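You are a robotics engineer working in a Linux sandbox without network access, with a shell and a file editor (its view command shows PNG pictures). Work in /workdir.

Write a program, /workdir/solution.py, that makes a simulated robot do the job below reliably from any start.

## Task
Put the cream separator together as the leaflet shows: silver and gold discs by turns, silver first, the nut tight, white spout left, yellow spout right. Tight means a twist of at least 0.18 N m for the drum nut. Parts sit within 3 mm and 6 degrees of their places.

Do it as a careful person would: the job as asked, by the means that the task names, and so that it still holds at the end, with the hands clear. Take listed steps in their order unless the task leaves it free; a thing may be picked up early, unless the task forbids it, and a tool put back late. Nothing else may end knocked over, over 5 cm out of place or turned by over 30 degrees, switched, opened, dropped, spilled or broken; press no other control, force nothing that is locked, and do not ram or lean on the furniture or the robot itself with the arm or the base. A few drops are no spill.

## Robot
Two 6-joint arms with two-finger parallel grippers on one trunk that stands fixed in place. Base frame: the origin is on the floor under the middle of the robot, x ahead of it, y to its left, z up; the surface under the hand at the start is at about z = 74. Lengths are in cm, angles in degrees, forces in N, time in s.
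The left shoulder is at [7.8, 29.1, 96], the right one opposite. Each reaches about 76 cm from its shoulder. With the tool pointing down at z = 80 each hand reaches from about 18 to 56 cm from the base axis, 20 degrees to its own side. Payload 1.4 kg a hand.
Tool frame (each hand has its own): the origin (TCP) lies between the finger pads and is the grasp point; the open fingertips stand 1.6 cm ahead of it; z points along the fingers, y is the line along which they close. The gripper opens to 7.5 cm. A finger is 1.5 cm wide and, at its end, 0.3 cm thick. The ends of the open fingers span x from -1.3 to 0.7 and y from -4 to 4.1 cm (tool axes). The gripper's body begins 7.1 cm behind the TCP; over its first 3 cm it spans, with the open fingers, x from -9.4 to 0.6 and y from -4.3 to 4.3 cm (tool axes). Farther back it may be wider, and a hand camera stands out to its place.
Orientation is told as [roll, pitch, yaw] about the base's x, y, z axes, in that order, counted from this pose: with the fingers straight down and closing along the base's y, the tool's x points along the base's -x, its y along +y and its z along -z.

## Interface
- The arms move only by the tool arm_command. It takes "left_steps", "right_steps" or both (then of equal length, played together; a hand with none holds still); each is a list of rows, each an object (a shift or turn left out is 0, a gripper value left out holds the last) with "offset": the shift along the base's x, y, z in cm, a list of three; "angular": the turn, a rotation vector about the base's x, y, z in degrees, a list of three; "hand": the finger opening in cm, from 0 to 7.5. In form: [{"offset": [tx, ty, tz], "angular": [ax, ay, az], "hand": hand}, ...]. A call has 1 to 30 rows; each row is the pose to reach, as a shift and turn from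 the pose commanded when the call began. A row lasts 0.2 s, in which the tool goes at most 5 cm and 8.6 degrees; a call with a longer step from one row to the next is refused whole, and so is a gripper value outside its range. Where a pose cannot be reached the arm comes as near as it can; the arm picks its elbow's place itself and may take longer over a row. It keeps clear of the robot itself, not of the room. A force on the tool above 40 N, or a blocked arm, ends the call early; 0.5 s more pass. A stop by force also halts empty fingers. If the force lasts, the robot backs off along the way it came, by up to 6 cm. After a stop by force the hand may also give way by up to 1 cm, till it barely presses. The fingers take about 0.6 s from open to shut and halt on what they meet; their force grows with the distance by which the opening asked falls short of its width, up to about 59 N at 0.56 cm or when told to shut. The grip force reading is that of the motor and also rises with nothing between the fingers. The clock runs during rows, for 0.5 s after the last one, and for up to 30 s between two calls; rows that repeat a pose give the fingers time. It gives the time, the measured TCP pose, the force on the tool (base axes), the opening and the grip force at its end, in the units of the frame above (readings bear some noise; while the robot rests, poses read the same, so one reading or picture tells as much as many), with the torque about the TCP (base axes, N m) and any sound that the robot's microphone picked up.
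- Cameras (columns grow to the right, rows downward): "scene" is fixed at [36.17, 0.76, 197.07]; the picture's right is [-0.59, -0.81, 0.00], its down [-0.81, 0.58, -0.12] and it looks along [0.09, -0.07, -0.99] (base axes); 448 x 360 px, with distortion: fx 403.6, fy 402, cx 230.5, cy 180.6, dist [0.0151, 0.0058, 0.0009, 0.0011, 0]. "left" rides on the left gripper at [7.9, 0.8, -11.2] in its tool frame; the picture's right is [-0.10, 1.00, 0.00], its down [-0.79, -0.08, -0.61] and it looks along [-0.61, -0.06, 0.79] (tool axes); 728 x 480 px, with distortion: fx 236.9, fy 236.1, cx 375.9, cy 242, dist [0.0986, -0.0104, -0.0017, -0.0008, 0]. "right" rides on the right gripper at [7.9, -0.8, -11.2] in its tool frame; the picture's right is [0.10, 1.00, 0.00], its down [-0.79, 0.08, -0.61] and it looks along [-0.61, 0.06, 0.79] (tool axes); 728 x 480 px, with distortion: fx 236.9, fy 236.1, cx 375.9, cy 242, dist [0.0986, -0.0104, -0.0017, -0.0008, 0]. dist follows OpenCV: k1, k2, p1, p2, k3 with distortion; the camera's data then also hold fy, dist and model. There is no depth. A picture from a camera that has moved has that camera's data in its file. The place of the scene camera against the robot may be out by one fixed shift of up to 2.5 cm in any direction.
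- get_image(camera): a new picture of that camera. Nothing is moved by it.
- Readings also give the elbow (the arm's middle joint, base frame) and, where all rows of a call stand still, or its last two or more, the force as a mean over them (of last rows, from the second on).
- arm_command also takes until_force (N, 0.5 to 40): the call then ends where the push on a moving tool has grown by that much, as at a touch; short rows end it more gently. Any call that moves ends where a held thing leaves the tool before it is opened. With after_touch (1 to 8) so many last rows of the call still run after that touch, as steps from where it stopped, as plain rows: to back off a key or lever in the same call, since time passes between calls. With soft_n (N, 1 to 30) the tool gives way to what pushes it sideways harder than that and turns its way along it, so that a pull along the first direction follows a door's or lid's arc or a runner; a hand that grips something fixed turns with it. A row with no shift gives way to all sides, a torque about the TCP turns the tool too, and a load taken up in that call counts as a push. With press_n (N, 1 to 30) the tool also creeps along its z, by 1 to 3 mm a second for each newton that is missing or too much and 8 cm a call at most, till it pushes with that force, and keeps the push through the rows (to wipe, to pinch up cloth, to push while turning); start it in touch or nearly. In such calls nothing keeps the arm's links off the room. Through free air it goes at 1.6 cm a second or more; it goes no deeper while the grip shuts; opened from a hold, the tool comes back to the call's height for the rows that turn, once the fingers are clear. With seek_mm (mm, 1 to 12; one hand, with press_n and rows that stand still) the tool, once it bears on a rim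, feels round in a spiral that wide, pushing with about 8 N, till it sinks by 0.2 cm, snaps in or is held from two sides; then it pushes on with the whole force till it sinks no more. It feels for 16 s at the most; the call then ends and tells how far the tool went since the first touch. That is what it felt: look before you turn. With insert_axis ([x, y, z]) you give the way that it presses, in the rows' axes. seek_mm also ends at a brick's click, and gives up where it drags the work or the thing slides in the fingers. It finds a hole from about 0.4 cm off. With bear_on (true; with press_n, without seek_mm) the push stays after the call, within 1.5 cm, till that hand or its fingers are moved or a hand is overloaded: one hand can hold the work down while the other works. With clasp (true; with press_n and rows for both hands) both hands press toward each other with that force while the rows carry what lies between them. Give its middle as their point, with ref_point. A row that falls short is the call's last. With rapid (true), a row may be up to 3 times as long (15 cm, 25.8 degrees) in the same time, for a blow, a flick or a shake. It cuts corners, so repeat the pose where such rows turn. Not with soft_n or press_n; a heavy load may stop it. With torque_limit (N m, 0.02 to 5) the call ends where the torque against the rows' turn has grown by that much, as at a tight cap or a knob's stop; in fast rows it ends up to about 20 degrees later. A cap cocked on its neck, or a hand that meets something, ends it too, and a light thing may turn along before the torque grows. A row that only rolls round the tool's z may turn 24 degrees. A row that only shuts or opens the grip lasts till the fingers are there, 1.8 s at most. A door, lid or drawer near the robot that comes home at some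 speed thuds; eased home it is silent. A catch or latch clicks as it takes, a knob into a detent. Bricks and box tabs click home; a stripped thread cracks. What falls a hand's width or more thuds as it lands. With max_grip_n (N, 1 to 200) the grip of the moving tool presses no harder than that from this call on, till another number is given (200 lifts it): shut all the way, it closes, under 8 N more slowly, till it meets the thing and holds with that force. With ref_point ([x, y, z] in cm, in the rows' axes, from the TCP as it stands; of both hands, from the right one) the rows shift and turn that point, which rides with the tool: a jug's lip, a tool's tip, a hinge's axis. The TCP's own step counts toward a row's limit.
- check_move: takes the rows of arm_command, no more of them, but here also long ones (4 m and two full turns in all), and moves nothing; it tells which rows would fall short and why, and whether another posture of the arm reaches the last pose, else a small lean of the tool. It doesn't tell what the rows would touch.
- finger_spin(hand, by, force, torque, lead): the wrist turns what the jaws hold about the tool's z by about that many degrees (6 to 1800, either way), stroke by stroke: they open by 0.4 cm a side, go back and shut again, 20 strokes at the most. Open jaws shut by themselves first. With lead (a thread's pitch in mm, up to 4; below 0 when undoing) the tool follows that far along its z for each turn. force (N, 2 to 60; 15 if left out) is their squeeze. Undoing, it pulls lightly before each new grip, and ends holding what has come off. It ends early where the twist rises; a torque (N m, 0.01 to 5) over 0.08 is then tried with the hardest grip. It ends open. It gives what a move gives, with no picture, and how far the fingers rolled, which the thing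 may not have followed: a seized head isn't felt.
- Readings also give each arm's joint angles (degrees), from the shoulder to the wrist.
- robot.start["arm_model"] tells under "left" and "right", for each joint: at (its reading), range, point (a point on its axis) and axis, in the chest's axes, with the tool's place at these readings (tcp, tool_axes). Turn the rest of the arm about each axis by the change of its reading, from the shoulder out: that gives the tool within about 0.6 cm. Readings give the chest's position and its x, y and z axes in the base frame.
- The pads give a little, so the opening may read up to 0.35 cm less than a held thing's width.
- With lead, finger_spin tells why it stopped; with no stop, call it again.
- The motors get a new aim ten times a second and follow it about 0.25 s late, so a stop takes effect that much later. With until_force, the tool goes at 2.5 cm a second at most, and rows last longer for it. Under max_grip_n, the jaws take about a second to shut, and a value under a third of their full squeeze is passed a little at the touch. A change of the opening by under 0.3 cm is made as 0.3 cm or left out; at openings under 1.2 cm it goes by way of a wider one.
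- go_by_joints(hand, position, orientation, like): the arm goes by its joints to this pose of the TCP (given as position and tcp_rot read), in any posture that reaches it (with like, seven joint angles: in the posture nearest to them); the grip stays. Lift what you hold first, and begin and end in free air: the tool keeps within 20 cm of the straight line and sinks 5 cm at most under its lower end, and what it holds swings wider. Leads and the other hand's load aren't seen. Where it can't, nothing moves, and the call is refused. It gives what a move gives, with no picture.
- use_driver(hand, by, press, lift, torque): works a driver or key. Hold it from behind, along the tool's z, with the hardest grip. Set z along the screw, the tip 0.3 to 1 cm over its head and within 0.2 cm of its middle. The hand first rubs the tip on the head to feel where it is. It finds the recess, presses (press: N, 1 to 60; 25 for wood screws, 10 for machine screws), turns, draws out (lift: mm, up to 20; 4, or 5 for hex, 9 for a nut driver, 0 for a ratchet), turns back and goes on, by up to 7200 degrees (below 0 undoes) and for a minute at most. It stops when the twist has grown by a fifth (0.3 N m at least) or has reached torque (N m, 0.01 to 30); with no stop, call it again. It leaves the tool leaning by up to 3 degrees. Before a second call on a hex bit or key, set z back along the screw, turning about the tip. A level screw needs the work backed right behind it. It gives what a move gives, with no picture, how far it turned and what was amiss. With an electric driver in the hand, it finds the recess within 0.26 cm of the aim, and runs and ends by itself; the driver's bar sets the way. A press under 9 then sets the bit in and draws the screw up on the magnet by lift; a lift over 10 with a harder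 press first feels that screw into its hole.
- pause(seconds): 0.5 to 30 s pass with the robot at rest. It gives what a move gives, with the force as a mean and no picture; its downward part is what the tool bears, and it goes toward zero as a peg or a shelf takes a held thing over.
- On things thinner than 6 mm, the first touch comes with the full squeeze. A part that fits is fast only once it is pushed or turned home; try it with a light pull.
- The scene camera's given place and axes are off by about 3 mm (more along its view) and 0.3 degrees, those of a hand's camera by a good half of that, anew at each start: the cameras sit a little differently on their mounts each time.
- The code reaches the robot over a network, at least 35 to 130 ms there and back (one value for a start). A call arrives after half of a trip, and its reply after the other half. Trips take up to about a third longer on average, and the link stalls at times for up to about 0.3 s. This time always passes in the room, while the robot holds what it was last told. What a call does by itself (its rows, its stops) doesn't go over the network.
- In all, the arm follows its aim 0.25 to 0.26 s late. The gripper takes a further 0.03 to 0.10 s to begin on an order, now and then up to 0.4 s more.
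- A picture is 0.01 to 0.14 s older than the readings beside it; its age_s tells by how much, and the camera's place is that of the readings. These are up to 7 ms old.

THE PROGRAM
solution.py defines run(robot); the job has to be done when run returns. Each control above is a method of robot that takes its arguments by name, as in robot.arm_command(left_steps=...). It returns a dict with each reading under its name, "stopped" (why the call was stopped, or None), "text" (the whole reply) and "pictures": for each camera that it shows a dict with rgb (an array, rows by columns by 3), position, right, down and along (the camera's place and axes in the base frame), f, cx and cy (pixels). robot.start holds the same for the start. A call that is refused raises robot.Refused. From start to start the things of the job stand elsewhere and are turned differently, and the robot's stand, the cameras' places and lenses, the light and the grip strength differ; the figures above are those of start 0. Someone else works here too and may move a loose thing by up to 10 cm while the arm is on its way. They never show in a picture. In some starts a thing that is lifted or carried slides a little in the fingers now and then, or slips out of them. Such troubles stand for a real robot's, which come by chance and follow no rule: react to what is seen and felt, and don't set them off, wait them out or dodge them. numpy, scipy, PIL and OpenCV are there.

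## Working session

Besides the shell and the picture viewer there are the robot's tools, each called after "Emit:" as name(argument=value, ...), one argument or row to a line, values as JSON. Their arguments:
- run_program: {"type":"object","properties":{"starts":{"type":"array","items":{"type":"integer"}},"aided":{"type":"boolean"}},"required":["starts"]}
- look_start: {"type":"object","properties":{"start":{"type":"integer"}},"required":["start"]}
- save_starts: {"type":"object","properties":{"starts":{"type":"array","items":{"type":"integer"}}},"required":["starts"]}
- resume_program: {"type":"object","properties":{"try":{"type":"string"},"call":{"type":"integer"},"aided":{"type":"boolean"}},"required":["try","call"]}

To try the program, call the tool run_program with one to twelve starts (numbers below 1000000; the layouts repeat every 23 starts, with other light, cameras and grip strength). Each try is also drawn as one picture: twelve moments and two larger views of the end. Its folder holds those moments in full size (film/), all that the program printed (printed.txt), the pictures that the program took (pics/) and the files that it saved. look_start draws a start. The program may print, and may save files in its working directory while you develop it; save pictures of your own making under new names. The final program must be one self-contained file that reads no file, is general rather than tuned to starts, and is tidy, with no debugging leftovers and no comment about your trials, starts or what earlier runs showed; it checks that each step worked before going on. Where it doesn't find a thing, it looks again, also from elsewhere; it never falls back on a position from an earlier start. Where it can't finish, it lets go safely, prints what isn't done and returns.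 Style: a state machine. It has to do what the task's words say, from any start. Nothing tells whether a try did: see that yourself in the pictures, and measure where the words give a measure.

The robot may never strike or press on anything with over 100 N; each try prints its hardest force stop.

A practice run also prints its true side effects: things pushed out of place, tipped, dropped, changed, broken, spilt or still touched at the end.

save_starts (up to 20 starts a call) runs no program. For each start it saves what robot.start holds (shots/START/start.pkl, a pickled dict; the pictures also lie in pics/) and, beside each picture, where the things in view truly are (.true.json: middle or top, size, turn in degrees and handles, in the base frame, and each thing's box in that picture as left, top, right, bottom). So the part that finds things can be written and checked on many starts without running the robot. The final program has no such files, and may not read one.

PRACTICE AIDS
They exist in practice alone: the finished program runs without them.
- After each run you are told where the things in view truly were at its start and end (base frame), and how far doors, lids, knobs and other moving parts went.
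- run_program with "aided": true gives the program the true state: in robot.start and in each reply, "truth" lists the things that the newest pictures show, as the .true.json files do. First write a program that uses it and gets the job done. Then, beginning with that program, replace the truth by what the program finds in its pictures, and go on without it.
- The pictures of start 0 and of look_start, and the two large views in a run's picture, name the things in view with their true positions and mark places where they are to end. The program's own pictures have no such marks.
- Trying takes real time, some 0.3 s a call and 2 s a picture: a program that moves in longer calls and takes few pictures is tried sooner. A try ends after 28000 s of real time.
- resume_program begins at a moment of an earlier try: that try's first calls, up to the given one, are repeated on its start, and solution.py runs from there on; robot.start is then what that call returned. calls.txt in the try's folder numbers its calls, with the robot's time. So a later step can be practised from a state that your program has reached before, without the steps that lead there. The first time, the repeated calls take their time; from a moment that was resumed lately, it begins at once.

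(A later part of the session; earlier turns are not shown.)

```bash
cd /workdir; sed -n 1,420p src/60_job*
```

```text
# ---------------------------------------------------------------- the job

# Where each hand first looks from: the TCP, and the tool's lean, its swing from straight outward and its roll.
SURVEY = {
    "left": [((32, -6, 93), 5, 0, 60), ((42, -1, 93), 10, 30, 60), ((56, 9, 94), 35, 0, 30), ((45, 11, 93), 5, -10, 90),
             ((50, 30, 93), 0, 20, 70), ((56, 36, 94), 25, 15, 0), ((45, 29, 93), 0, 0, 50), ((32, 18, 93), 5, 10, 20),
             ((34, 29, 93), 0, 30, -20), ((42, 30, 93), -5, 30, -50), ((52, -5, 94), 25, 10, -120), ((51, 11, 93), 5, 0, -110),
             ((52, 42, 93), 10, 20, -120), ((47, 37, 93), -5, -40, -70)],
    "right": [((34, -50, 94), 0, 10, 20), ((35, -43, 95), 5, 30, -10), ((52, -50, 94), 20, -30, -40), ((57, -28, 94), 15, 0, -100),
              ((55, -39, 94), 10, -40, -70), ((55, -31, 94), 5, 0, -110), ((51, -21, 93), 0, -30, -80), ((55, -49, 95), 35, -20, 100),
              ((57, -58, 96), 30, 0, 110), ((50, -60, 94), 15, 20, 90), ((54, -39, 93), 5, 20, 90), ((49, -15, 93), 10, 10, 40)],
}
PATIENCE = 8        # how many troubles one step may bring before the job is given up


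def aside(kind):
    """The step of setting a part down on a free place. A disc is let go before the fingertips under it touch."""
    return Step(kind, 0, LIFT, drop=0.9 * (PINCHES[kind].tip < 0))


def spout_rooms(bodies):
    """The spaces that a hand had better keep out of, round the spouts of some bodies."""
    return [(SPOUT_ROOM, pose) for shape, pose in bodies if shape.rods]


def proud(shape, pose, seat):
    """How far the highest side of a part's base stands over its seat."""
    return pose.p[2] - seat + min(shape.radius, 5.5) * np.hypot(*pose.axis[:2])


class Job:
    """The state machine. Each state is a method that returns the next one."""

    def __init__(self, robot):
        self.robot = robot
        self.arms = self.left, self.right = Arm(robot, "left"), Arm(robot, "right")
        self.arm = None             # the arm that is out; the other one is parked
        self.loose = []             # the parts on the table
        self.stack = []             # the stand and the parts on it
        self.holders = []           # the pegs that the parts came on
        self.spots = []             # flat places where parts have stood
        self.lost = []              # parts that are no longer where they were
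        self.floor = None           # where the stand can be
        self.strokes = 0            # how often the stand was pulled
        self.plan = None            # the arm, the part and the grip of the next pick
        self.step = None            # where the part is to go, over ...
        self.axis = None            # ... this pose of the stand or of a spot,
        self.turn = 0               # ... turned by so much
        self.misses = 0             # how often the part in the hand has missed its seat
        self.trim = np.zeros(3)     # how far beside the axis the hand aims
        self.twists = []            # the wrist's torque after each stroke in which the nut turned freely
        self.tight = False
        self.troubles = Counter()   # by the height of the stack
        self.state = self.survey

    def run(self):
        while self.state:
            try:
                self.state = self.state()
            except (Trouble, self.robot.Refused) as trouble:
                print(f"{self.state.__name__}: {trouble}")
                self.troubles[len(self.stack)] += 1
                self.state = self.recover if self.troubles[len(self.stack)] < PATIENCE + 6 else self.report

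    # ---- getting about

    @property
    def stand(self):
        return self.stack[0]

    def things(self, *without):
        return [t for t in self.loose + self.stack if t not in without]

    def bodies(self, *without):
        return [t.body for t in self.things(*without)] + self.holders

    def travel(self, arm, goal, hold=2):
        """Takes an arm to some readings; the other one makes room first."""
        if goal is None:
            raise NoWay(f"the {arm.hand} arm can't reach its goal")
        if self.arm not in (arm, None):
            self.park(self.arm)
        self.arm = arm
        if arm.adrift:
            arm.take_up()
        height = TALLEST + 3 if self.lost or not self.stack else 0
        stopped = arm.follow(plan_way(arm, goal, self.bodies(), height), 2.2 if arm.load else 3.0, hold=hold)
        if stopped:
            raise Trouble(f"the {arm.hand} arm was stopped on its way: {stopped}")

    def park(self, arm):
        self.arm = arm
        self.travel(arm, arm.joints(Pose((28, 44 * arm.side, 103), tool_axes(32 * arm.side, 10))), 0)
        self.arm = None

    def withdraw(self, arm):
        """Draws the open fingers back from what they held, the clearest way that the arm can go."""
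        tool, bodies, options = arm.pose, self.bodies(), []
        inward = -level(arm.outward(tool.p))
        for way in (-tool.axis, UP, unit(UP + inward), unit(UP + 2 * inward)):
            goals = [arm.solve(tool.shifted(far * way), 2.5) for far in (1.5, 3, 5)]
            if all(q is not None for q in goals):
                options.append((min(0.2, *(gap(arm.balls(q), bodies) for q in goals)) - 0.01 * len(options), way))
        if options:
            arm.move(tool.shifted(5 * max(options, key=lambda option: option[0])[1]), 1.2, hold=2)

    # ---- looking

    def view_of(self, arm, thing, **how):
        """A picture of a thing from a good place."""
        points, hiders = thing.pose(thing.shape.landmarks), self.bodies(thing) if thing in self.loose else ()
        self.travel(arm, plan_vantage(arm, points, self.bodies(), 13 + 1.3 * thing.shape.extent, hiders=hiders, **how), 3)
        return arm.look()

    def overview(self, arm):
        """Pictures of an arm's side of the table, from other places after each trouble."""
        count = sum(self.troubles.values())
        for place, tilt, swing, roll in SURVEY[arm.hand]:
            place = place + min(count, 1) * (3 * level(140 * count) + UP)
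            goal = arm.solve(Pose(place, tool_axes(arm.outward(place) + swing, tilt + 5 * (count % 3), roll)))
            if goal is not None and gap(arm.balls(goal), self.bodies()) > 3:
                with suppress(NoWay):
                    self.travel(arm, goal, 3)
                    yield arm.look()

    def nearest_arm(self, thing):
        return min(self.arms, key=lambda arm: np.linalg.norm(thing.pose.p - arm.points[0]))

    def relocate(self, thing, pose):
        """Notes a thing's new pose; the stand takes along what is on it."""
        change = pose * thing.pose.inverse()
        for part in self.stack if thing is self.stand else [thing]:
            part.pose = change * part.pose

    def measure(self, arm, thing, doubt, reach):
        """Measures a thing's place and turn anew from two sides. Returns whether it showed."""
        fits = []
        for swing in (-35, 35):
            with suppress(NoWay):
                fit = refit(self.view_of(arm, thing, swing=swing, rise=35), thing, self.things(), doubt, reach)
                fits += [fit] if fit else []
        if fits:
            seen = Thing(thing.kind, fuse(fits))
            if thing.shape.lines:
                find_turn([(fit.view, Pose(fit.pose.p, seen.pose.R)) for fit in fits], seen, self.things(thing))
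                seen.pose = fuse([Fit(fit.view, [(thing.shape, Pose())], Pose(fit.pose.p, seen.pose.R), spread(0.3, 0.2, 0.3, 3),
                                      fit.hiders, True) for fit in fits])
            self.relocate(thing, seen.pose)
        return bool(fits)

    def lose(self, thing, why):
        """Notes that a thing has to be looked for."""
        self.loose = [t for t in self.loose if t is not thing]
        self.stack = [t for t in self.stack if t is not thing or t.kind == "stand"]
        self.lost += [thing] * (thing not in self.lost)
        return Trouble(f"the {thing.kind} {why}")

    def sight_load(self, view):
        """Measures how the part sits in the hand."""
        arm, thing = view.arm, view.arm.load
        thing.pose = arm.pose * arm.hold
        pose = arm.holds() and held_pose(view, thing, self.stack)
        if not pose:
            raise Trouble(f"the {thing.kind} doesn't show in the hand")
        note('  in hand', (arm.pose.inverse() * pose).p - arm.hold.p, np.degrees(turn_vector((arm.pose.inverse() * pose).R @ arm.hold.R.T)), 'o %.2f' % arm.opening, level=1)
        thing.pose, arm.hold = pose, arm.pose.inverse() * pose

    def sight_stack(self, view, kinds, hiders=(), reach=0.0):
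        """Where the stand is by the look of some parts of the stack, or None. The stack's parts are shifted there."""
        back = self.stand.pose.inverse()
        seen = [t for t in self.stack if t.kind in kinds]
        hiders = [t.body for t in self.stack if t not in seen] + list(hiders)
        guesses = [self.stand.pose]
        for thing in seen if reach else ():
            others = hiders + [t.body for t in seen if t is not thing]
            guesses.append(self.stand.pose.shifted(align(view, *thing.body, reach, 0.5, others)[0].p - thing.pose.p))
        fit = max((Fit(view, [(t.shape, back * t.pose) for t in seen], guess, spread(0.5, 0.2, 0.3), hiders) for guess in guesses),
                  key=lambda f: f.match)
        note('  stack', fit.pose.p - self.stand.pose.p, 'lean %.1f m %.2f w %.0f' % (angle_between(UP, fit.pose.axis), fit.match, fit.weight), np.sqrt(np.diag(fit.doubt))[:3], level=1)
        if fit.match < 0.4:
            return None
        middle = seen[-1].pose(seen[-1].shape.middle)
        for thing in self.stack:
            thing.pose = thing.pose.shifted(((fit.pose * back)(middle) - middle) * [1, 1, 0])
        return fit.pose

    def sight_top(self, view, step):
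        """The pose of the stack's newest part from the stand, or None if a picture doesn't show it, or not its spout."""
        thing, doubt = self.stack[-1], spread(0.1, 0.4, 2, 4)
        axis = self.sight_stack(view, step.bases) or self.stand.pose
        guess, hiders = axis * self.stand.pose.inverse() * thing.pose, [t.body for t in self.stack[:-1]]
        fit = best_fit(view, thing.shape, turned_about(thing.shape, guess) + leaning(thing.shape, guess), doubt, hiders)
        if fit.match < 0.6:
            askew = best_fit(view, thing.shape, [guess], spread(0.5, 0.8, 8, 4), hiders, WIDE_BLURS)
            fit = askew if askew.match > fit.match + 0.08 else fit
        if thing.shape.rods:
            swung = Thing(thing.kind, fit.pose)
            if find_turn([(view, fit.pose)], swung, self.stack[:-1]) < 10:
                return None
            if abs(wrap(swung.pose.yaw - fit.pose.yaw)) > 4:
                fit = best_fit(view, thing.shape, [swung.pose], doubt, hiders)
        note('  top m %.2f w %.0f' % (fit.match, fit.weight), level=1)
        return axis.inverse() * fit.pose if fit.match > 0.45 else None

    # ---- states: finding the parts

    def survey(self):
        """Looks over the table, finds the parts and calibrates the arms on them."""
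        views = []
        self.park(self.right)
        for arm in self.arms:
            if arm.opening < 7.3:
                arm.grip(7.5)
            views += self.overview(arm)
            arm.find_fingers([view for view in views if view.arm is arm])
        things = work_out(self.arms, views)
        self.stack = [t for t in things if t.kind == "stand"]
        self.loose = [t for t in things if t.kind != "stand"]
        if not self.stack:
            self.loose = []
            raise Trouble("the stand wasn't found")
        self.holders = [(HOLDERS[t.kind], Pose([*t.pose.p[:2], REST[t.kind]])) for t in self.loose if t.kind in HOLDERS]
        self.spots = [t.home for t in things if t.home and t.shape.radius > 2.8]
        self.floor = Floor(views, self.stand)
        note('found', len(things), [(t.kind, t.pose.p.round(1).tolist(), round(angle_between(UP, t.pose.axis))) for t in things], level=1)
        return self.choose

    def search(self):
        """Looks for a part that is missing: round where it last was, then all over the table."""
        thing, views = self.lost[0], []
        known = self.loose if thing is self.stand else self.things()
        nearby = [(middle - 16, middle + 16) for middle in thing.pose.p[:2]]
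        for pictures, area in ((self.views_round(thing), nearby), (itertools.chain(*map(self.overview, self.arms)), WORK_AREA)):
            views += pictures
            finds = [t for ways in (standing, lying, on_its_head) for t in find(views, thing.kind, known, ways(thing.kind), area)]
            if finds:
                found = max(finds, key=lambda t: confirm(views, t, known))
                note('refound', found.kind, found.pose.p, found.pose.axis, 'from', thing.pose.p)
                self.lost.remove(thing)
                if thing is not self.stand:
                    self.loose.append(thing)
                self.relocate(thing, Pose(found.pose.p, turn_onto(thing.pose.axis, found.pose.axis) @ thing.pose.R))
                arms = sorted(self.arms, key=lambda arm: arm is not self.nearest_arm(thing))
                if not any(self.measure(arm, thing, spread(0.5, 0.5, 2, 2), 0.8) for arm in arms):
                    raise self.lose(thing, "doesn't show from nearby")
                return self.choose
        self.lost.append(self.lost.pop(0))
        raise Trouble(f"the {thing.kind} wasn't found")

    def views_round(self, thing):
        """Pictures of the table round the place where a thing last was."""
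        if thing.pose.p.any():
            arm = self.nearest_arm(thing)
            for way in range(0, 360, 90):
                middle = thing.pose.p + 6 * level(way + 30 * sum(self.troubles.values()))
                points = np.array([(*(middle + 8 * level(a))[:2], TRAY) for a in range(0, 360, 30)])
                with suppress(NoWay):
                    self.travel(arm, plan_vantage(arm, points, self.bodies(), 25, (-40, 40)[way // 180], 60, TALLEST, self.bodies()), 3)
                    yield arm.look()

    def choose(self):
        """Decides what comes next, and how the part is to be gripped."""
        if self.troubles[len(self.stack)] >= PATIENCE or len(self.stack) > len(STEPS):
            return self.finish
        if self.lost:
            return self.search
        if not self.stack:
            return self.survey
        if self.floor:
            return self.move_stand
        if self.stack[-1].kind == "nut" and not self.tight:
            return self.reach_nut
        step = STEPS[len(self.stack) - 1]
        parts = [t for t in self.loose if t.kind == step.kind]
        if not parts:
            self.lost.append(Thing(step.kind, Pose()))
            return self.search
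        if any(self.plan_shift(*shut_in) for shut_in in self.shut_in_by(step)):
            return self.pick
        self.step, self.axis = step, self.stand.pose
        margins = spout_rooms(t.body for t in self.stack[1:])
        self.plan = margins and self.plan_pick(parts, step, self.axis, margins) or self.plan_pick(parts, step, self.axis)
        if self.plan or any(self.plan_tip(t) or self.plan_shift(t, step) or self.plan_swing(t, step) for t in parts):
            return self.pick
        raise self.lose(parts[0], "can't be gripped where it was seen")

    def plan_pick(self, parts, step, axis, coming=(), gone=()):
        """The arm, the part and the grip with which to do a step, or None; some bodies may be yet to come, some things gone."""
        for arm, thing in sorted(itertools.product(self.arms, parts), key=lambda p: np.linalg.norm(p[1].pose.p - p[0].points[0])):
            grip = plan_grip(arm, thing, step, axis, self.bodies(thing, *gone) + list(coming))
            if grip:
                return arm, thing, grip
        return None

    def shut_in_by(self, step):
        """The parts near the stand that no hand could take after a step, each with its step and the bodies to come."""
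        for later in STEPS[len(self.stack):] if SHAPES[step.kind].radius > 5 else ():
            coming = [(SHAPES[s.kind], self.stand.pose * Pose(UP * s.seat, spin(s.turn or 0)))
                      for s in STEPS[len(self.stack) - 1:STEPS.index(later)] if s.kind != "float"]
            coming += spout_rooms(coming)
            for thing in [t for t in self.loose if t.kind == later.kind and np.linalg.norm(t.pose.p - self.stand.pose.p) < 30]:
                gone = [t for t in self.loose if t.kind in [s.kind for s in STEPS[:STEPS.index(later)]]]
                ends = (later, self.stand.pose), (aside(thing.kind), thing.home or thing.pose)
                if not any(self.plan_pick([thing], *end, coming, gone) for end in ends[:1 + (thing.kind not in HOLDERS)]):
                    yield thing, later, coming

    def fits(self, thing, pose):
        """Whether a part would be well clear of the others in some pose."""
        inside = any(t.overlaps(thing.shape, pose) for t in self.things(thing))
        return not inside and gap(placed(thing.shape.balls, pose.shifted(UP)), self.bodies(thing), 0) > 1.0

    def free_spots(self, thing):
        """The flat places where a part could stand; first those that are near and in easy reach."""
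        spots = [spot for spot in self.spots if self.fits(thing, spot)]
        shoulder = self.nearest_arm(thing).points[0]
        return sorted(spots, key=lambda spot: np.linalg.norm(spot.p - thing.pose.p) + 2 * max(np.linalg.norm(spot.p - shoulder), 50))

    def plan_shift(self, thing, step, coming=()):
        """Plans to move a part to a spot from which it can be taken for its step. Returns whether there is one."""
        for spot in self.free_spots(thing) if thing.kind not in HOLDERS else ():
            if self.plan_pick([Thing(thing.kind, spot)], step, self.stand.pose, coming, [thing]):
                self.step, self.axis = aside(thing.kind), spot
                self.plan = self.plan_pick([thing], self.step, spot)
                if self.plan:
                    return True
        return False

    def plan_tip(self, thing):
        """Plans to lay a part that stands on its head down on its side. Returns whether that can be done."""
        for spot, arm, swing in itertools.product(self.free_spots(thing) if thing.upturned else (), self.arms, (0, -45, 45)):
            posture = thing.shape.laid(turn(np.pi / 2 * level(arm.outward(thing.pose.p) + swing + 90)) @ thing.pose.R)
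            self.step, self.axis = aside(thing.kind)._replace(tilt=180, posture=posture), spot
            self.plan = self.plan_pick([thing], self.step, spot)
            if self.plan:
                return True
        return False

    def plan_swing(self, thing, step):
        """Plans to lay a toppled part down the other way round, so that it can be righted. Returns whether that can be done."""
        posture = thing.shape.laid(thing.pose.R)
        for spot, way in itertools.product(self.free_spots(thing) if thing.toppled else (), (180, 150, -150, 120, -120, 105, -105, 90, -90)):
            angle = self.nearest_arm(Thing(thing.kind, spot)).outward(spot.p) + way - heading(posture.axis)
            laid = Thing(thing.kind, spot * Pose(R=spin(angle)) * posture)
            self.step, self.axis = aside(thing.kind)._replace(turn=angle, tilt=180, posture=posture), spot
            self.plan = self.fits(thing, laid.pose) and self.plan_pick([thing], self.step, spot)
            onward = (step, self.stand.pose) if thing.kind in HOLDERS else (aside(thing.kind), spot)
            if self.plan and self.plan_pick([laid], *onward, gone=[thing]):
                return True
        return False

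    # ---- states: bringing the stand within reach

    def move_stand(self):
        """Pulls the stand by its rim toward the place that both hands reach, with the crank at the back."""
        stand, pinch, stroke = self.stand, PINCHES["stand"], None
        stand.pose = Pose(stand.pose.p, spin(stand.pose.yaw))
        self.strokes += 1
        there = np.linalg.norm(stand.pose.p[:2] - self.floor.goal) < 1.2 + 0.2 * self.strokes
        if not (there and abs(stand.pose.yaw) < 2 + 0.1 * self.strokes) and self.strokes < 16:
            self.floor.chart(self.bodies(stand))
            stroke = plan_stroke(self.arms, self.floor, stand, self.bodies(stand))
        if not stroke:
            note('stand at', stand.pose.p, stand.pose.yaw, 'goal', self.floor.goal, 'strokes', self.strokes - 1)
            self.floor = None
            return self.choose
        arm, grip, poses = stroke
        note('stroke', arm.hand, stand.pose.p, stand.pose.yaw, '->', poses[-1].p, poses[-1].yaw, 'tilt', angle_between(-UP, grip.axis), level=1)
        self.reach_for(arm, stand, grip)
        arm.grip(0, pinch.force)
        self.drag(arm, poses)
        arm.grip(pinch.opening)
        self.withdraw(arm)
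        if not self.measure(arm, stand, spread(1.5, 0.2, 0.5), 3.0):
            raise self.lose(stand, "isn't where it was pulled to")
        note('stand', stand.pose.p, stand.pose.yaw, level=1)
        return self.move_stand

    def drag(self, arm, poses):
        """Draws the pinched stand through some poses. The pull grows with the lag; it lifts a little and holds the stand upright."""
        hold, pull, lift = poses[0].inverse() * arm.pose, np.zeros(3), 6.0
        swing = wrap(poses[-1].yaw - poses[0].yaw)
        stride = int(np.clip(1.2 / np.linalg.norm((poses[1] * hold).p - (poses[0] * hold).p), 1, 4))
        tools = [pose * hold for pose in poses[::stride]]
        tools[-1] = poses[-1] * Pose(R=spin(np.sign(swing) * max(3.5 - abs(swing) / 12, 0))) * hold
        for i in range(1, len(tools) + 3):
            last = min(i, len(tools) - 1)
            force = pull + 8 * unit(tools[last].p - tools[last - 1].p)
            if arm.follow(arm.line(tools[last])[-1:], 1.0, np.r_[force + lift * UP, cross(-3 * UP, force)]):
                break
            miss = (tools[last].p - arm.pose.p) * [1, 1, 0]
            note('  miss', tools[last].p - arm.pose.p, np.degrees(turn_vector(tools[last].R @ arm.pose.R.T)), 'F', arm.force, force, lift, arm.opening, level=1)
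            moved = arm.pose * hold.inverse()
            upright = Pose(poses[0].p, spin(moved.yaw))
            self.stand.pose = upright.shifted((arm.pose.p - (upright * hold).p + 6 * (UP - moved.axis)) * [1, 1, 0])
            if i >= len(tools) - 1 and np.linalg.norm(miss) < 0.5:
                break
            pull += 3 * miss
            pull *= min(1, 13 / (np.linalg.norm(pull) + 1e-6))
            lift = np.clip(lift + 0.5 * (arm.force[2] + 5), 0, 20)
        arm.glide(self.stand.pose * hold, 0.6)
        note('by hand', self.stand.pose.p, self.stand.pose.yaw, level=1)

    # ---- states: moving a part

    def reach_for(self, arm, thing, grip):
        """Brings the open fingers round a thing, looking at it on the way."""
        self.travel(arm, arm.solve(backed(thing.pose * grip, BACK_OFF), 2.5))
        arm.take_up()
        arm.grip(thing.pinch.opening)
        for back, reach in ((2.8, 1.2), (0, 0)):
            fit = refit(arm.look(), thing, self.things(), spread(0.6, 0.15, 1.5, 2), reach, True)
            if not fit:
                raise self.lose(thing, "isn't where it was")
            note('  seen', thing.kind, fit.pose.p - thing.pose.p, 'm %.2f' % fit.match, 'lean %.1f' % angle_between(fit.pose.axis, UP), level=1)
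            thing.pose = fit.pose
            if back:
                arm.settle(backed(thing.pose * grip, back), 0.15)
        for _ in range(2):
```

```bash
cd /workdir; sed -n 421,810p src/60_job*
```

```text
            stopped = arm.glide(thing.pose * grip, 0.3, until_force=12)
            miss = arm.pose.p - (thing.pose * grip).p
            note('  at grip', miss, stopped, level=1)
            if stopped or abs(miss @ arm.pose.R[:, 1]) < 0.15 and np.linalg.norm(miss) < 0.3:
                break
        if stopped or np.linalg.norm(miss) > 0.5:
            raise Trouble(f"the fingers didn't get round the {thing.kind}")
        if thing.lies_flat:
            arm.glide(arm.pose.shifted(-1.2 * UP), 0.2, until_force=5)

    def pick(self):
        """Takes the part and lifts it."""
        arm, thing, grip = self.plan
        note('pick', thing.kind, arm.hand, thing.pose.p, 'tilt', angle_between(-UP, grip.axis), '' if self.step.bases else 'ASIDE', level=1)
        pinch = thing.pinch
        thing.failures.append((thing.pose * grip).R)
        self.reach_for(arm, thing, grip)
        hold = arm.pose.inverse() * thing.pose
        arm.grip(0, pinch.force)
        note('  width', arm.opening, level=1)
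        if arm.squeeze < 4 or not max(pinch.width - 0.45, 0.1) < arm.opening < pinch.width + (0.9 if pinch.offset else 0.25):
            raise Trouble(f"the fingers shut to {arm.opening:.1f} cm on the {thing.kind}")
        self.loose.remove(thing)
        arm.load, arm.hold, self.misses = thing, hold.shifted([0, grip.inverse().p[1] - hold.p[1], 0]), 0
        self.lift(arm)
        self.sight_load(arm.look())
        return self.carry

    def lift(self, arm):
        """Raises the part straight up, clear of the pegs or of the stack."""
        place = self.stand.pose.inverse()(self.footing(arm))
        clear = STEPS[len(self.stack) - 1].entry + HOVER if np.hypot(*place[:2]) < 4 else LIFT + max(REST[arm.load.kind], TRAY) - TABLE
        if place[2] < clear:
            arm.move(arm.pose.shifted((clear - place[2]) * UP), 0.7)
            arm.move(arm.pose.shifted(0.3 * UP), hold=2)

    @staticmethod
    def footing(arm):
        """The point under the middle of the part in the hand that is level with its lowest point."""
        pose = arm.pose * arm.hold
        return pose.p - arm.load.shape.laid(pose.R).p

    def tool_for(self, height):
        """The tool's pose that holds the part on the axis at some height."""
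        return self.axis * Pose(self.trim + UP * height, spin(self.turn)) * self.step.posture * self.arm.hold.inverse()

    def carry(self):
        """Brings the part over its place."""
        arm, step = self.arm, self.step
        if step.bases:
            self.axis = self.stand.pose
        setting = plan_setting(arm, step, arm.hold, self.axis, self.bodies())
        if not setting:
            raise Trouble(f"the {step.kind} can't be set down as it is held")
        self.turn, self.trim = setting[1], np.zeros(3)
        self.travel(arm, arm.solve(self.tool_for(step.entry + HOVER), 2.5))
        arm.take_up()
        return self.line_up

    def sight(self, reach=0.0):
        """The pose of the part in the hand from the stack's axis, by one picture."""
        view = self.arm.look()
        self.sight_load(view)
        hiders = [self.arm.load.body]
        axis = self.sight_stack(view, self.step.bases, hiders, reach) or self.sight_stack(view, self.step.bases, hiders, 3.0)
        if not axis:
            raise self.lose(self.stand, "isn't where it was")
        self.axis = axis
        return axis.inverse() * self.arm.load.pose

    def aim(self, height, reach=0.0):
        """Corrects the hand until the part is seen on the stack's axis."""
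        for attempt in range(4):
            seen = self.sight(0.0 if attempt else reach)
            note('  lined', seen.p - UP * height, 'lean', angle_between(UP, seen.axis), level=1)
            self.arm.settle(self.tool_for(height), point=self.arm.hold.p)
            if np.hypot(*seen.p[:2]) < 0.3 and angle_between(UP, seen.axis) < 2.5:
                return

    def line_up(self):
        """Lines the part up over the stack; after misses, a little to one side."""
        if self.misses > 4:
            raise Trouble(f"the {self.step.kind} doesn't go onto its seat")
        self.trim = 0.08 * max(self.misses, 2) * (self.misses > (0 if self.step.twist else 1)) * level(140 * self.misses)
        if self.step.bases:
            self.aim(self.step.entry + HOVER, 0.7)
        else:
            self.sight_load(self.arm.look())
            self.arm.settle(self.tool_for(self.step.entry + HOVER), point=self.arm.hold.p)
        return self.start_thread if self.step.twist else self.lower

    def descend(self, height, end, stride):
        """Lowers the part between two heights till it bears on something. Returns the height that it got to."""
        arm, reached = self.arm, height
        for height in np.linspace(height, end, int(np.ceil((height - end) / stride)) + 1)[1:]:
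            arm.move(self.tool_for(height), 0.5)
            reached = (self.axis.inverse() * arm.pose * arm.hold * self.step.posture.inverse()).p[2]
            note('  low %.2f' % height, (self.axis.inverse() * arm.pose)(arm.hold.p), arm.force, level=1)
            if arm.force[2] > 6 - WEIGHTS.get(self.step.kind, 0) / 2 or reached - height > 0.8:
                break
        return reached

    def lower(self):
        """Lowers the part onto its seat, and makes sure that it hasn't caught on the way."""
        step = self.step
        height, near = step.entry + HOVER, step.seat + (step.drop or 1.5)
        if step.drop or step.bases and height > near + 2:
            height = self.descend(height, near, 1.2)
            if height > near + 0.6:
                return self.missed
            if step.drop:
                return self.let_go
            self.aim(near)
        reached = self.descend(height, step.seat + (SLACK if step.play else -0.7), 0.45)
        note('  felt %.2f' % (reached - step.seat), level=1)
        if not step.bases and reached > 2.2:
            self.spots = [spot for spot in self.spots if spot is not self.axis]
            raise Trouble(f"something is in the way of the {step.kind}")
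        return self.centre if step.bases else self.let_go

    def centre(self):
        """Looks whether the part is down; one with play is first brought to the middle of its seat."""
        arm, step = self.arm, self.step
        for tries_left in reversed(range(4 if step.play else 1)):
            seen = self.sight()
            high, lean = proud(arm.load.shape, seen, step.seat), angle_between(UP, seen.axis)
            note('lowered', step.kind, seen.p - UP * step.seat, 'proud %.2f lean %.1f' % (high, lean), arm.force, level=1)
            if not tries_left or high > 1 or high < 0.35 and np.hypot(*seen.p[:2]) < 0.12 and lean < 1.5:
                break
            if tries_left < 3:
                self.trim -= 0.7 * seen.p * [1, 1, 0]
            arm.move(self.tool_for(step.seat + SLACK), 0.5, hold=1)
        return self.let_go if high < 0.45 and lean < 3 + 3 * (not step.play) else self.missed

    def missed(self):
        """Raises a part that has caught on a rim, to try again."""
        note('MISSED', self.step.kind, self.misses)
        self.misses += 1
        self.lift(self.arm)
        return self.line_up

    def start_thread(self):
        """Feels the nut onto the spindle and gives it its first twist."""
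        arm, step = self.arm, self.step
        arm.move(self.tool_for(step.entry + 0.2), 0.5)
        sunk = arm.seek()
        felt = (self.axis.inverse() * arm.pose)(arm.hold.p)
        note('  seek', sunk, felt, level=1)
        if not (0.3 < sunk < 0.9 and felt[2] < step.seat + 0.35 or felt[2] < step.seat + 0.05):
            return self.missed
        self.turn -= step.twist
        self.trim = felt * [1, 1, 0]
        arm.move(self.tool_for(felt[2] - 0.1), 1.0)
        return self.let_go

    def let_go(self):
        """Opens the fingers and draws the hand back."""
        arm, thing, step = self.arm, self.arm.load, self.step
        arm.follow([arm.q])
        thing.pose = (self.stand.pose if step.bases else self.axis) * Pose(UP * step.seat, spin(self.turn)) * step.posture
        arm.load = None
        (self.stack if step.bases else self.loose).append(thing)
        arm.grip(min(PINCHES[thing.kind].width + 1.2, 7.5))
        self.withdraw(arm)
        return self.check if step.bases else self.check_aside

    def check_aside(self):
        """Measures a part that was put aside; it may have rolled or settled."""
        thing = self.loose[-1]
        thing.failures = []
        if not self.measure(self.arm, thing, spread(0.5, 0.3, 3, 3), 1.0):
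            raise self.lose(thing, "isn't where it was put")
        return self.choose

    def check(self):
        """Looks whether the part sits where it belongs, from up to three places; if it doesn't, it is taken again."""
        arm, thing, step = self.arm, self.stack[-1], self.step
        good, bad = [], []
        for swing in (None, -30, 30):
            with suppress(NoWay):
                if seen := self.sight_top(arm.look() if swing is None else self.view_of(arm, thing, swing=swing), step):
                    off = 0 if step.turn is None else wrap(seen.yaw - step.turn, thing.shape.period)
                    note('placed', thing.kind, seen.p - UP * step.seat, 'lean %.1f off %.1f' % (angle_between(UP, seen.axis), off), level=1)
                    upright = np.hypot(*seen.axis[:2]) * max(thing.shape.height, 5) < 0.42
                    sits = upright and proud(thing.shape, seen, step.seat) < 0.4 and np.hypot(*seen.p[:2]) < 0.45
                    (good if sits and abs(off) < (3 if step.turn else 12) else bad).append(seen)
            if len(good) >= step.looks:
                break
        if len(good) >= step.looks or good and not bad:
            shift = np.mean([seen.p for seen in good], 0) * [0.8, 0.8, 0] * step.play
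            thing.pose = self.stand.pose * Pose(shift + UP * step.seat, spin(good[-1].yaw))
            return self.gauge if thing.kind in RINGS[2:] else self.choose
        if not bad:
            raise self.lose(thing, "doesn't show on the stack")
        thing.pose = self.stand.pose * bad[-1]
        self.loose.append(self.stack.pop())
        raise Trouble(f"the {thing.kind} doesn't sit right")

    def gauge(self):
        """Measures from two sides how far the rings are beside the stand's axis; the top one is taken again if that is too far."""
        rings, sights = [t for t in self.stack if t.kind in RINGS], []
        points = np.array([t.pose(5.8 * level(a) + 4 * UP) for t in [self.stand] + rings for a in range(0, 360, 60)])
        for swing in (0, -45, 45):
            with suppress(NoWay):
                self.travel(self.arm, plan_vantage(self.arm, points, self.bodies(), 21, swing, 20), 3)
                view = self.arm.look()
                axis = self.sight_stack(view, ("stand",) + RINGS, reach=1.0)
                sights += [(view, axis)] * bool(axis)
        for ring, shift in zip(rings, ring_shifts(sights, self.stand, rings) if sights else ()):
            ring.pose = ring.pose.shifted(self.stand.pose.R @ shift)
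        note('gauged', len(sights), *[self.stand.pose.inverse()(t.pose.p)[:2] for t in rings], level=1)
        if np.hypot(*self.stand.pose.inverse()(rings[-1].pose.p)[:2]) < 0.24 + 0.03 * self.troubles[len(self.stack) - 1]:
            return self.choose
        self.loose.append(self.stack.pop())
        raise Trouble(f"the {rings[-1].kind} sits beside the axis")

    # ---- states: screwing the nut down

    def nut_tool(self, azimuth, over=0.0):
        """The tool's pose for a grip on the nut."""
        _, tilt, _ = self.plan
        return self.axis * Pose(UP * (self.nut_height + over)) * grip_pose(PINCHES["nut"], azimuth, tilt, 1)

    @property
    def nut_height(self):
        return self.stack[-1].pose.p[2] - self.stand.pose.p[2]

    def sight_nut(self, reach=0.0):
        """Measures where the spindle is, and how far down the nut is on it."""
        view, nut = self.arm.look(), self.stack[-1]
        self.axis = self.sight_stack(view, ("hood",), reach=reach)
        if not self.axis:
            raise self.lose(self.stand, "isn't where it was")
        guess = self.axis * self.stand.pose.inverse() * nut.pose
        fit = Fit(view, [(nut.shape, Pose())], guess, spread(0.04, 0.3, 0.5), [t.body for t in self.stack[:-1]])
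        if fit.match > 0.45:
            nut.pose = self.stand.pose * Pose(UP * max(self.axis.inverse()(fit.pose.p)[2], NUT_SEAT))
        note('  nut', self.axis.inverse()(fit.pose.p), fit.match, level=1)

    def reach_nut(self):
        """Brings the open fingers of the hand that can turn it best round the nut."""
        self.axis = self.stand.pose
        self.plan = plan_turning(self.arms, self.axis, self.bodies(self.stack[-1]))
        if not self.plan:
            raise Trouble("no hand can turn the nut")
        arm, _, azimuths = self.plan
        note('turning', arm.hand, self.plan[1], azimuths[0], azimuths[-1], level=1)
        self.travel(arm, arm.solve(self.nut_tool(azimuths[0], 2.5), 2.5))
        arm.take_up()
        arm.grip(PINCHES["nut"].opening)
        self.sight_nut(0.8)
        arm.settle(self.nut_tool(azimuths[0], 1.6))
        return self.run_down

    def sweep(self, azimuths):
        """Turns the hand about the spindle."""
        tools = [self.nut_tool(azimuth) for azimuth in azimuths]
        stopped = self.arm.follow([q for a, b in zip([self.arm.pose] + tools, tools) for q in self.arm.line(b, a)[-1:]], 4.0, hold=1)
        if stopped:
            raise Trouble(f"the hand was stopped at the nut: {stopped}")

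    def grip_nut(self, force):
        arm, _, azimuths = self.plan
        self.sight_nut()
        arm.settle(self.nut_tool(azimuths[0]))
        arm.grip(0, force)
        if abs(arm.opening - PINCHES["nut"].width + 0.05) > 0.3:
            raise Trouble(f"the fingers shut to {arm.opening:.1f} cm on the nut")

    def loose_nut(self):
        """Lets the nut go, and takes the hand back for the next stroke."""
        arm, _, azimuths = self.plan
        arm.follow([arm.q])
        arm.grip(PINCHES["nut"].opening)
        self.sweep([a for a in azimuths[::-1] if wrap(a - (self.axis.inverse() * arm.pose).yaw + 180) > 0] or azimuths[:1])

    def run_down(self):
        """One stroke with a light grip, which slides on the nut once it bears on the hood."""
        arm, _, azimuths = self.plan
        if len(self.twists) * (azimuths[0] - azimuths[-1]) > 12 * 360:
            raise self.lose(self.stack[-1], "doesn't run down its thread")
        self.grip_nut(22)
        self.sweep(azimuths[1:])
        twist = arm.torque[2]
        note('  stroke', len(self.twists), 'T %.2f h %.2f' % (twist, self.nut_height), arm.force, arm.opening, level=1)
        bears = len(self.twists) > 1 and twist > np.median(self.twists) + 0.12
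        self.twists.append(twist)
        self.loose_nut()
        return self.tighten if bears or self.nut_height < NUT_SEAT + 0.03 else self.run_down

    def tighten(self):
        """One stroke in small steps with the hardest grip, till the twist is well over what is asked."""
        arm, _, azimuths = self.plan
        self.grip_nut(200)
        azimuth, twist = azimuths[0], 0.0
        while azimuth > azimuths[-1] and twist < NUT_TORQUE:
            azimuth -= 2 if twist > 0.1 else 5
            self.sweep([azimuth])
            twist = arm.torque[2] - np.median(self.twists)
            note('  tighten', azimuth, twist, arm.force, arm.opening, level=1)
        self.loose_nut()
        if twist < NUT_TORQUE:
            return self.run_down
        self.sight_nut()
        if self.nut_height > NUT_SEAT + 0.3:
            raise Trouble("the nut is stiff before it is down")
        note('tight', len(self.twists), 'strokes, free %.2f, twist %.2f, h %.2f' % (np.median(self.twists), twist, self.nut_height))
        self.tight = True
        self.withdraw(arm)
        return self.choose

    # ---- states: troubles and the end

    def recover(self):
        """After a trouble: sees to what the hand still holds, or else opens it and gets it clear."""
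        arm, count = self.arm, self.troubles[len(self.stack)]
        if arm and arm.holds():
            if count < 3 and self.step.bases and self.misses < 5 and not self.lost:
                return self.try_again
            return self.put_aside if count < PATIENCE + 2 else self.set_down
        if arm and arm.load:
            arm.load.pose = arm.pose * arm.hold
            self.lost.append(arm.load)
            arm.load = None
        if arm:
            arm.follow([arm.q])
            arm.grip(min(arm.opening + 1.5, 7.5))
            if gap(arm.balls(arm.q), self.bodies()) < 2.5:
                self.withdraw(arm)
        return self.choose

    def try_again(self):
        """Raises the part in the hand well clear, and looks how it is held before it is brought anew."""
        arm = self.arm
        self.lift(arm)
        with suppress(NoWay):
            arm.move(arm.pose.shifted(3 * UP), hold=2)
        self.sight_load(arm.look())
        return self.carry

    def put_aside(self):
        """Takes the part in the hand back to where it was found, or to a free place, to be gripped anew."""
        arm, thing = self.arm, self.arm.load
        self.lift(arm)
        self.step = aside(thing.kind)
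        for self.axis in self.places_for(thing):
            if plan_setting(arm, self.step, arm.hold, self.axis, self.bodies()):
                self.misses = 0
                return self.carry
        return self.set_down

    def places_for(self, thing):
        """Where the part in the hand may be put down, the best first."""
        free = thing.home and not any(t.overlaps(thing.shape, thing.home) for t in self.things())
        return [thing.home] * bool(free) + self.free_spots(thing)

    def set_down(self):
        """Takes the part over a free place at the lean at which it is held, lowers it till it touches, and lets it go."""
        arm, thing = self.arm, self.arm.load
        for spot, swing in itertools.product(self.places_for(thing), (0, -30, 30, -60, 60)):
            tool = arm.pose.turned(spin(arm.outward(spot.p) - arm.outward(arm.pose.p) + swing), arm.pose.p)
            tool = spot * thing.shape.laid(tool.R @ arm.hold.R) * arm.hold.inverse()
            if ease(arm, [tool, tool.shifted((LIFT + 1) * UP)], arm.opening, []):
                with suppress(NoWay):
                    self.travel(arm, arm.solve(tool.shifted((LIFT + 1) * UP)))
                    break
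        arm.glide(arm.pose.shifted((TABLE - 0.5 - self.footing(arm)[2]) * UP), 0.5, until_force=7)
        thing.pose, arm.load = arm.pose * arm.hold, None
        self.lost.append(thing)
        return self.recover

    def finish(self):
        """Takes the hands clear."""
        if self.arm:
            self.park(self.arm)
        return self.report

    def report(self):
        """Says what isn't done."""
        left = [step.kind for step in STEPS[max(len(self.stack) - 1, 0):]] + ["tightening the nut"] * (not self.tight)
        print("Not done: " + ", ".join(left) if left else "The cream separator is put together.")
        return None


def run(robot):
    Job(robot).run()
```

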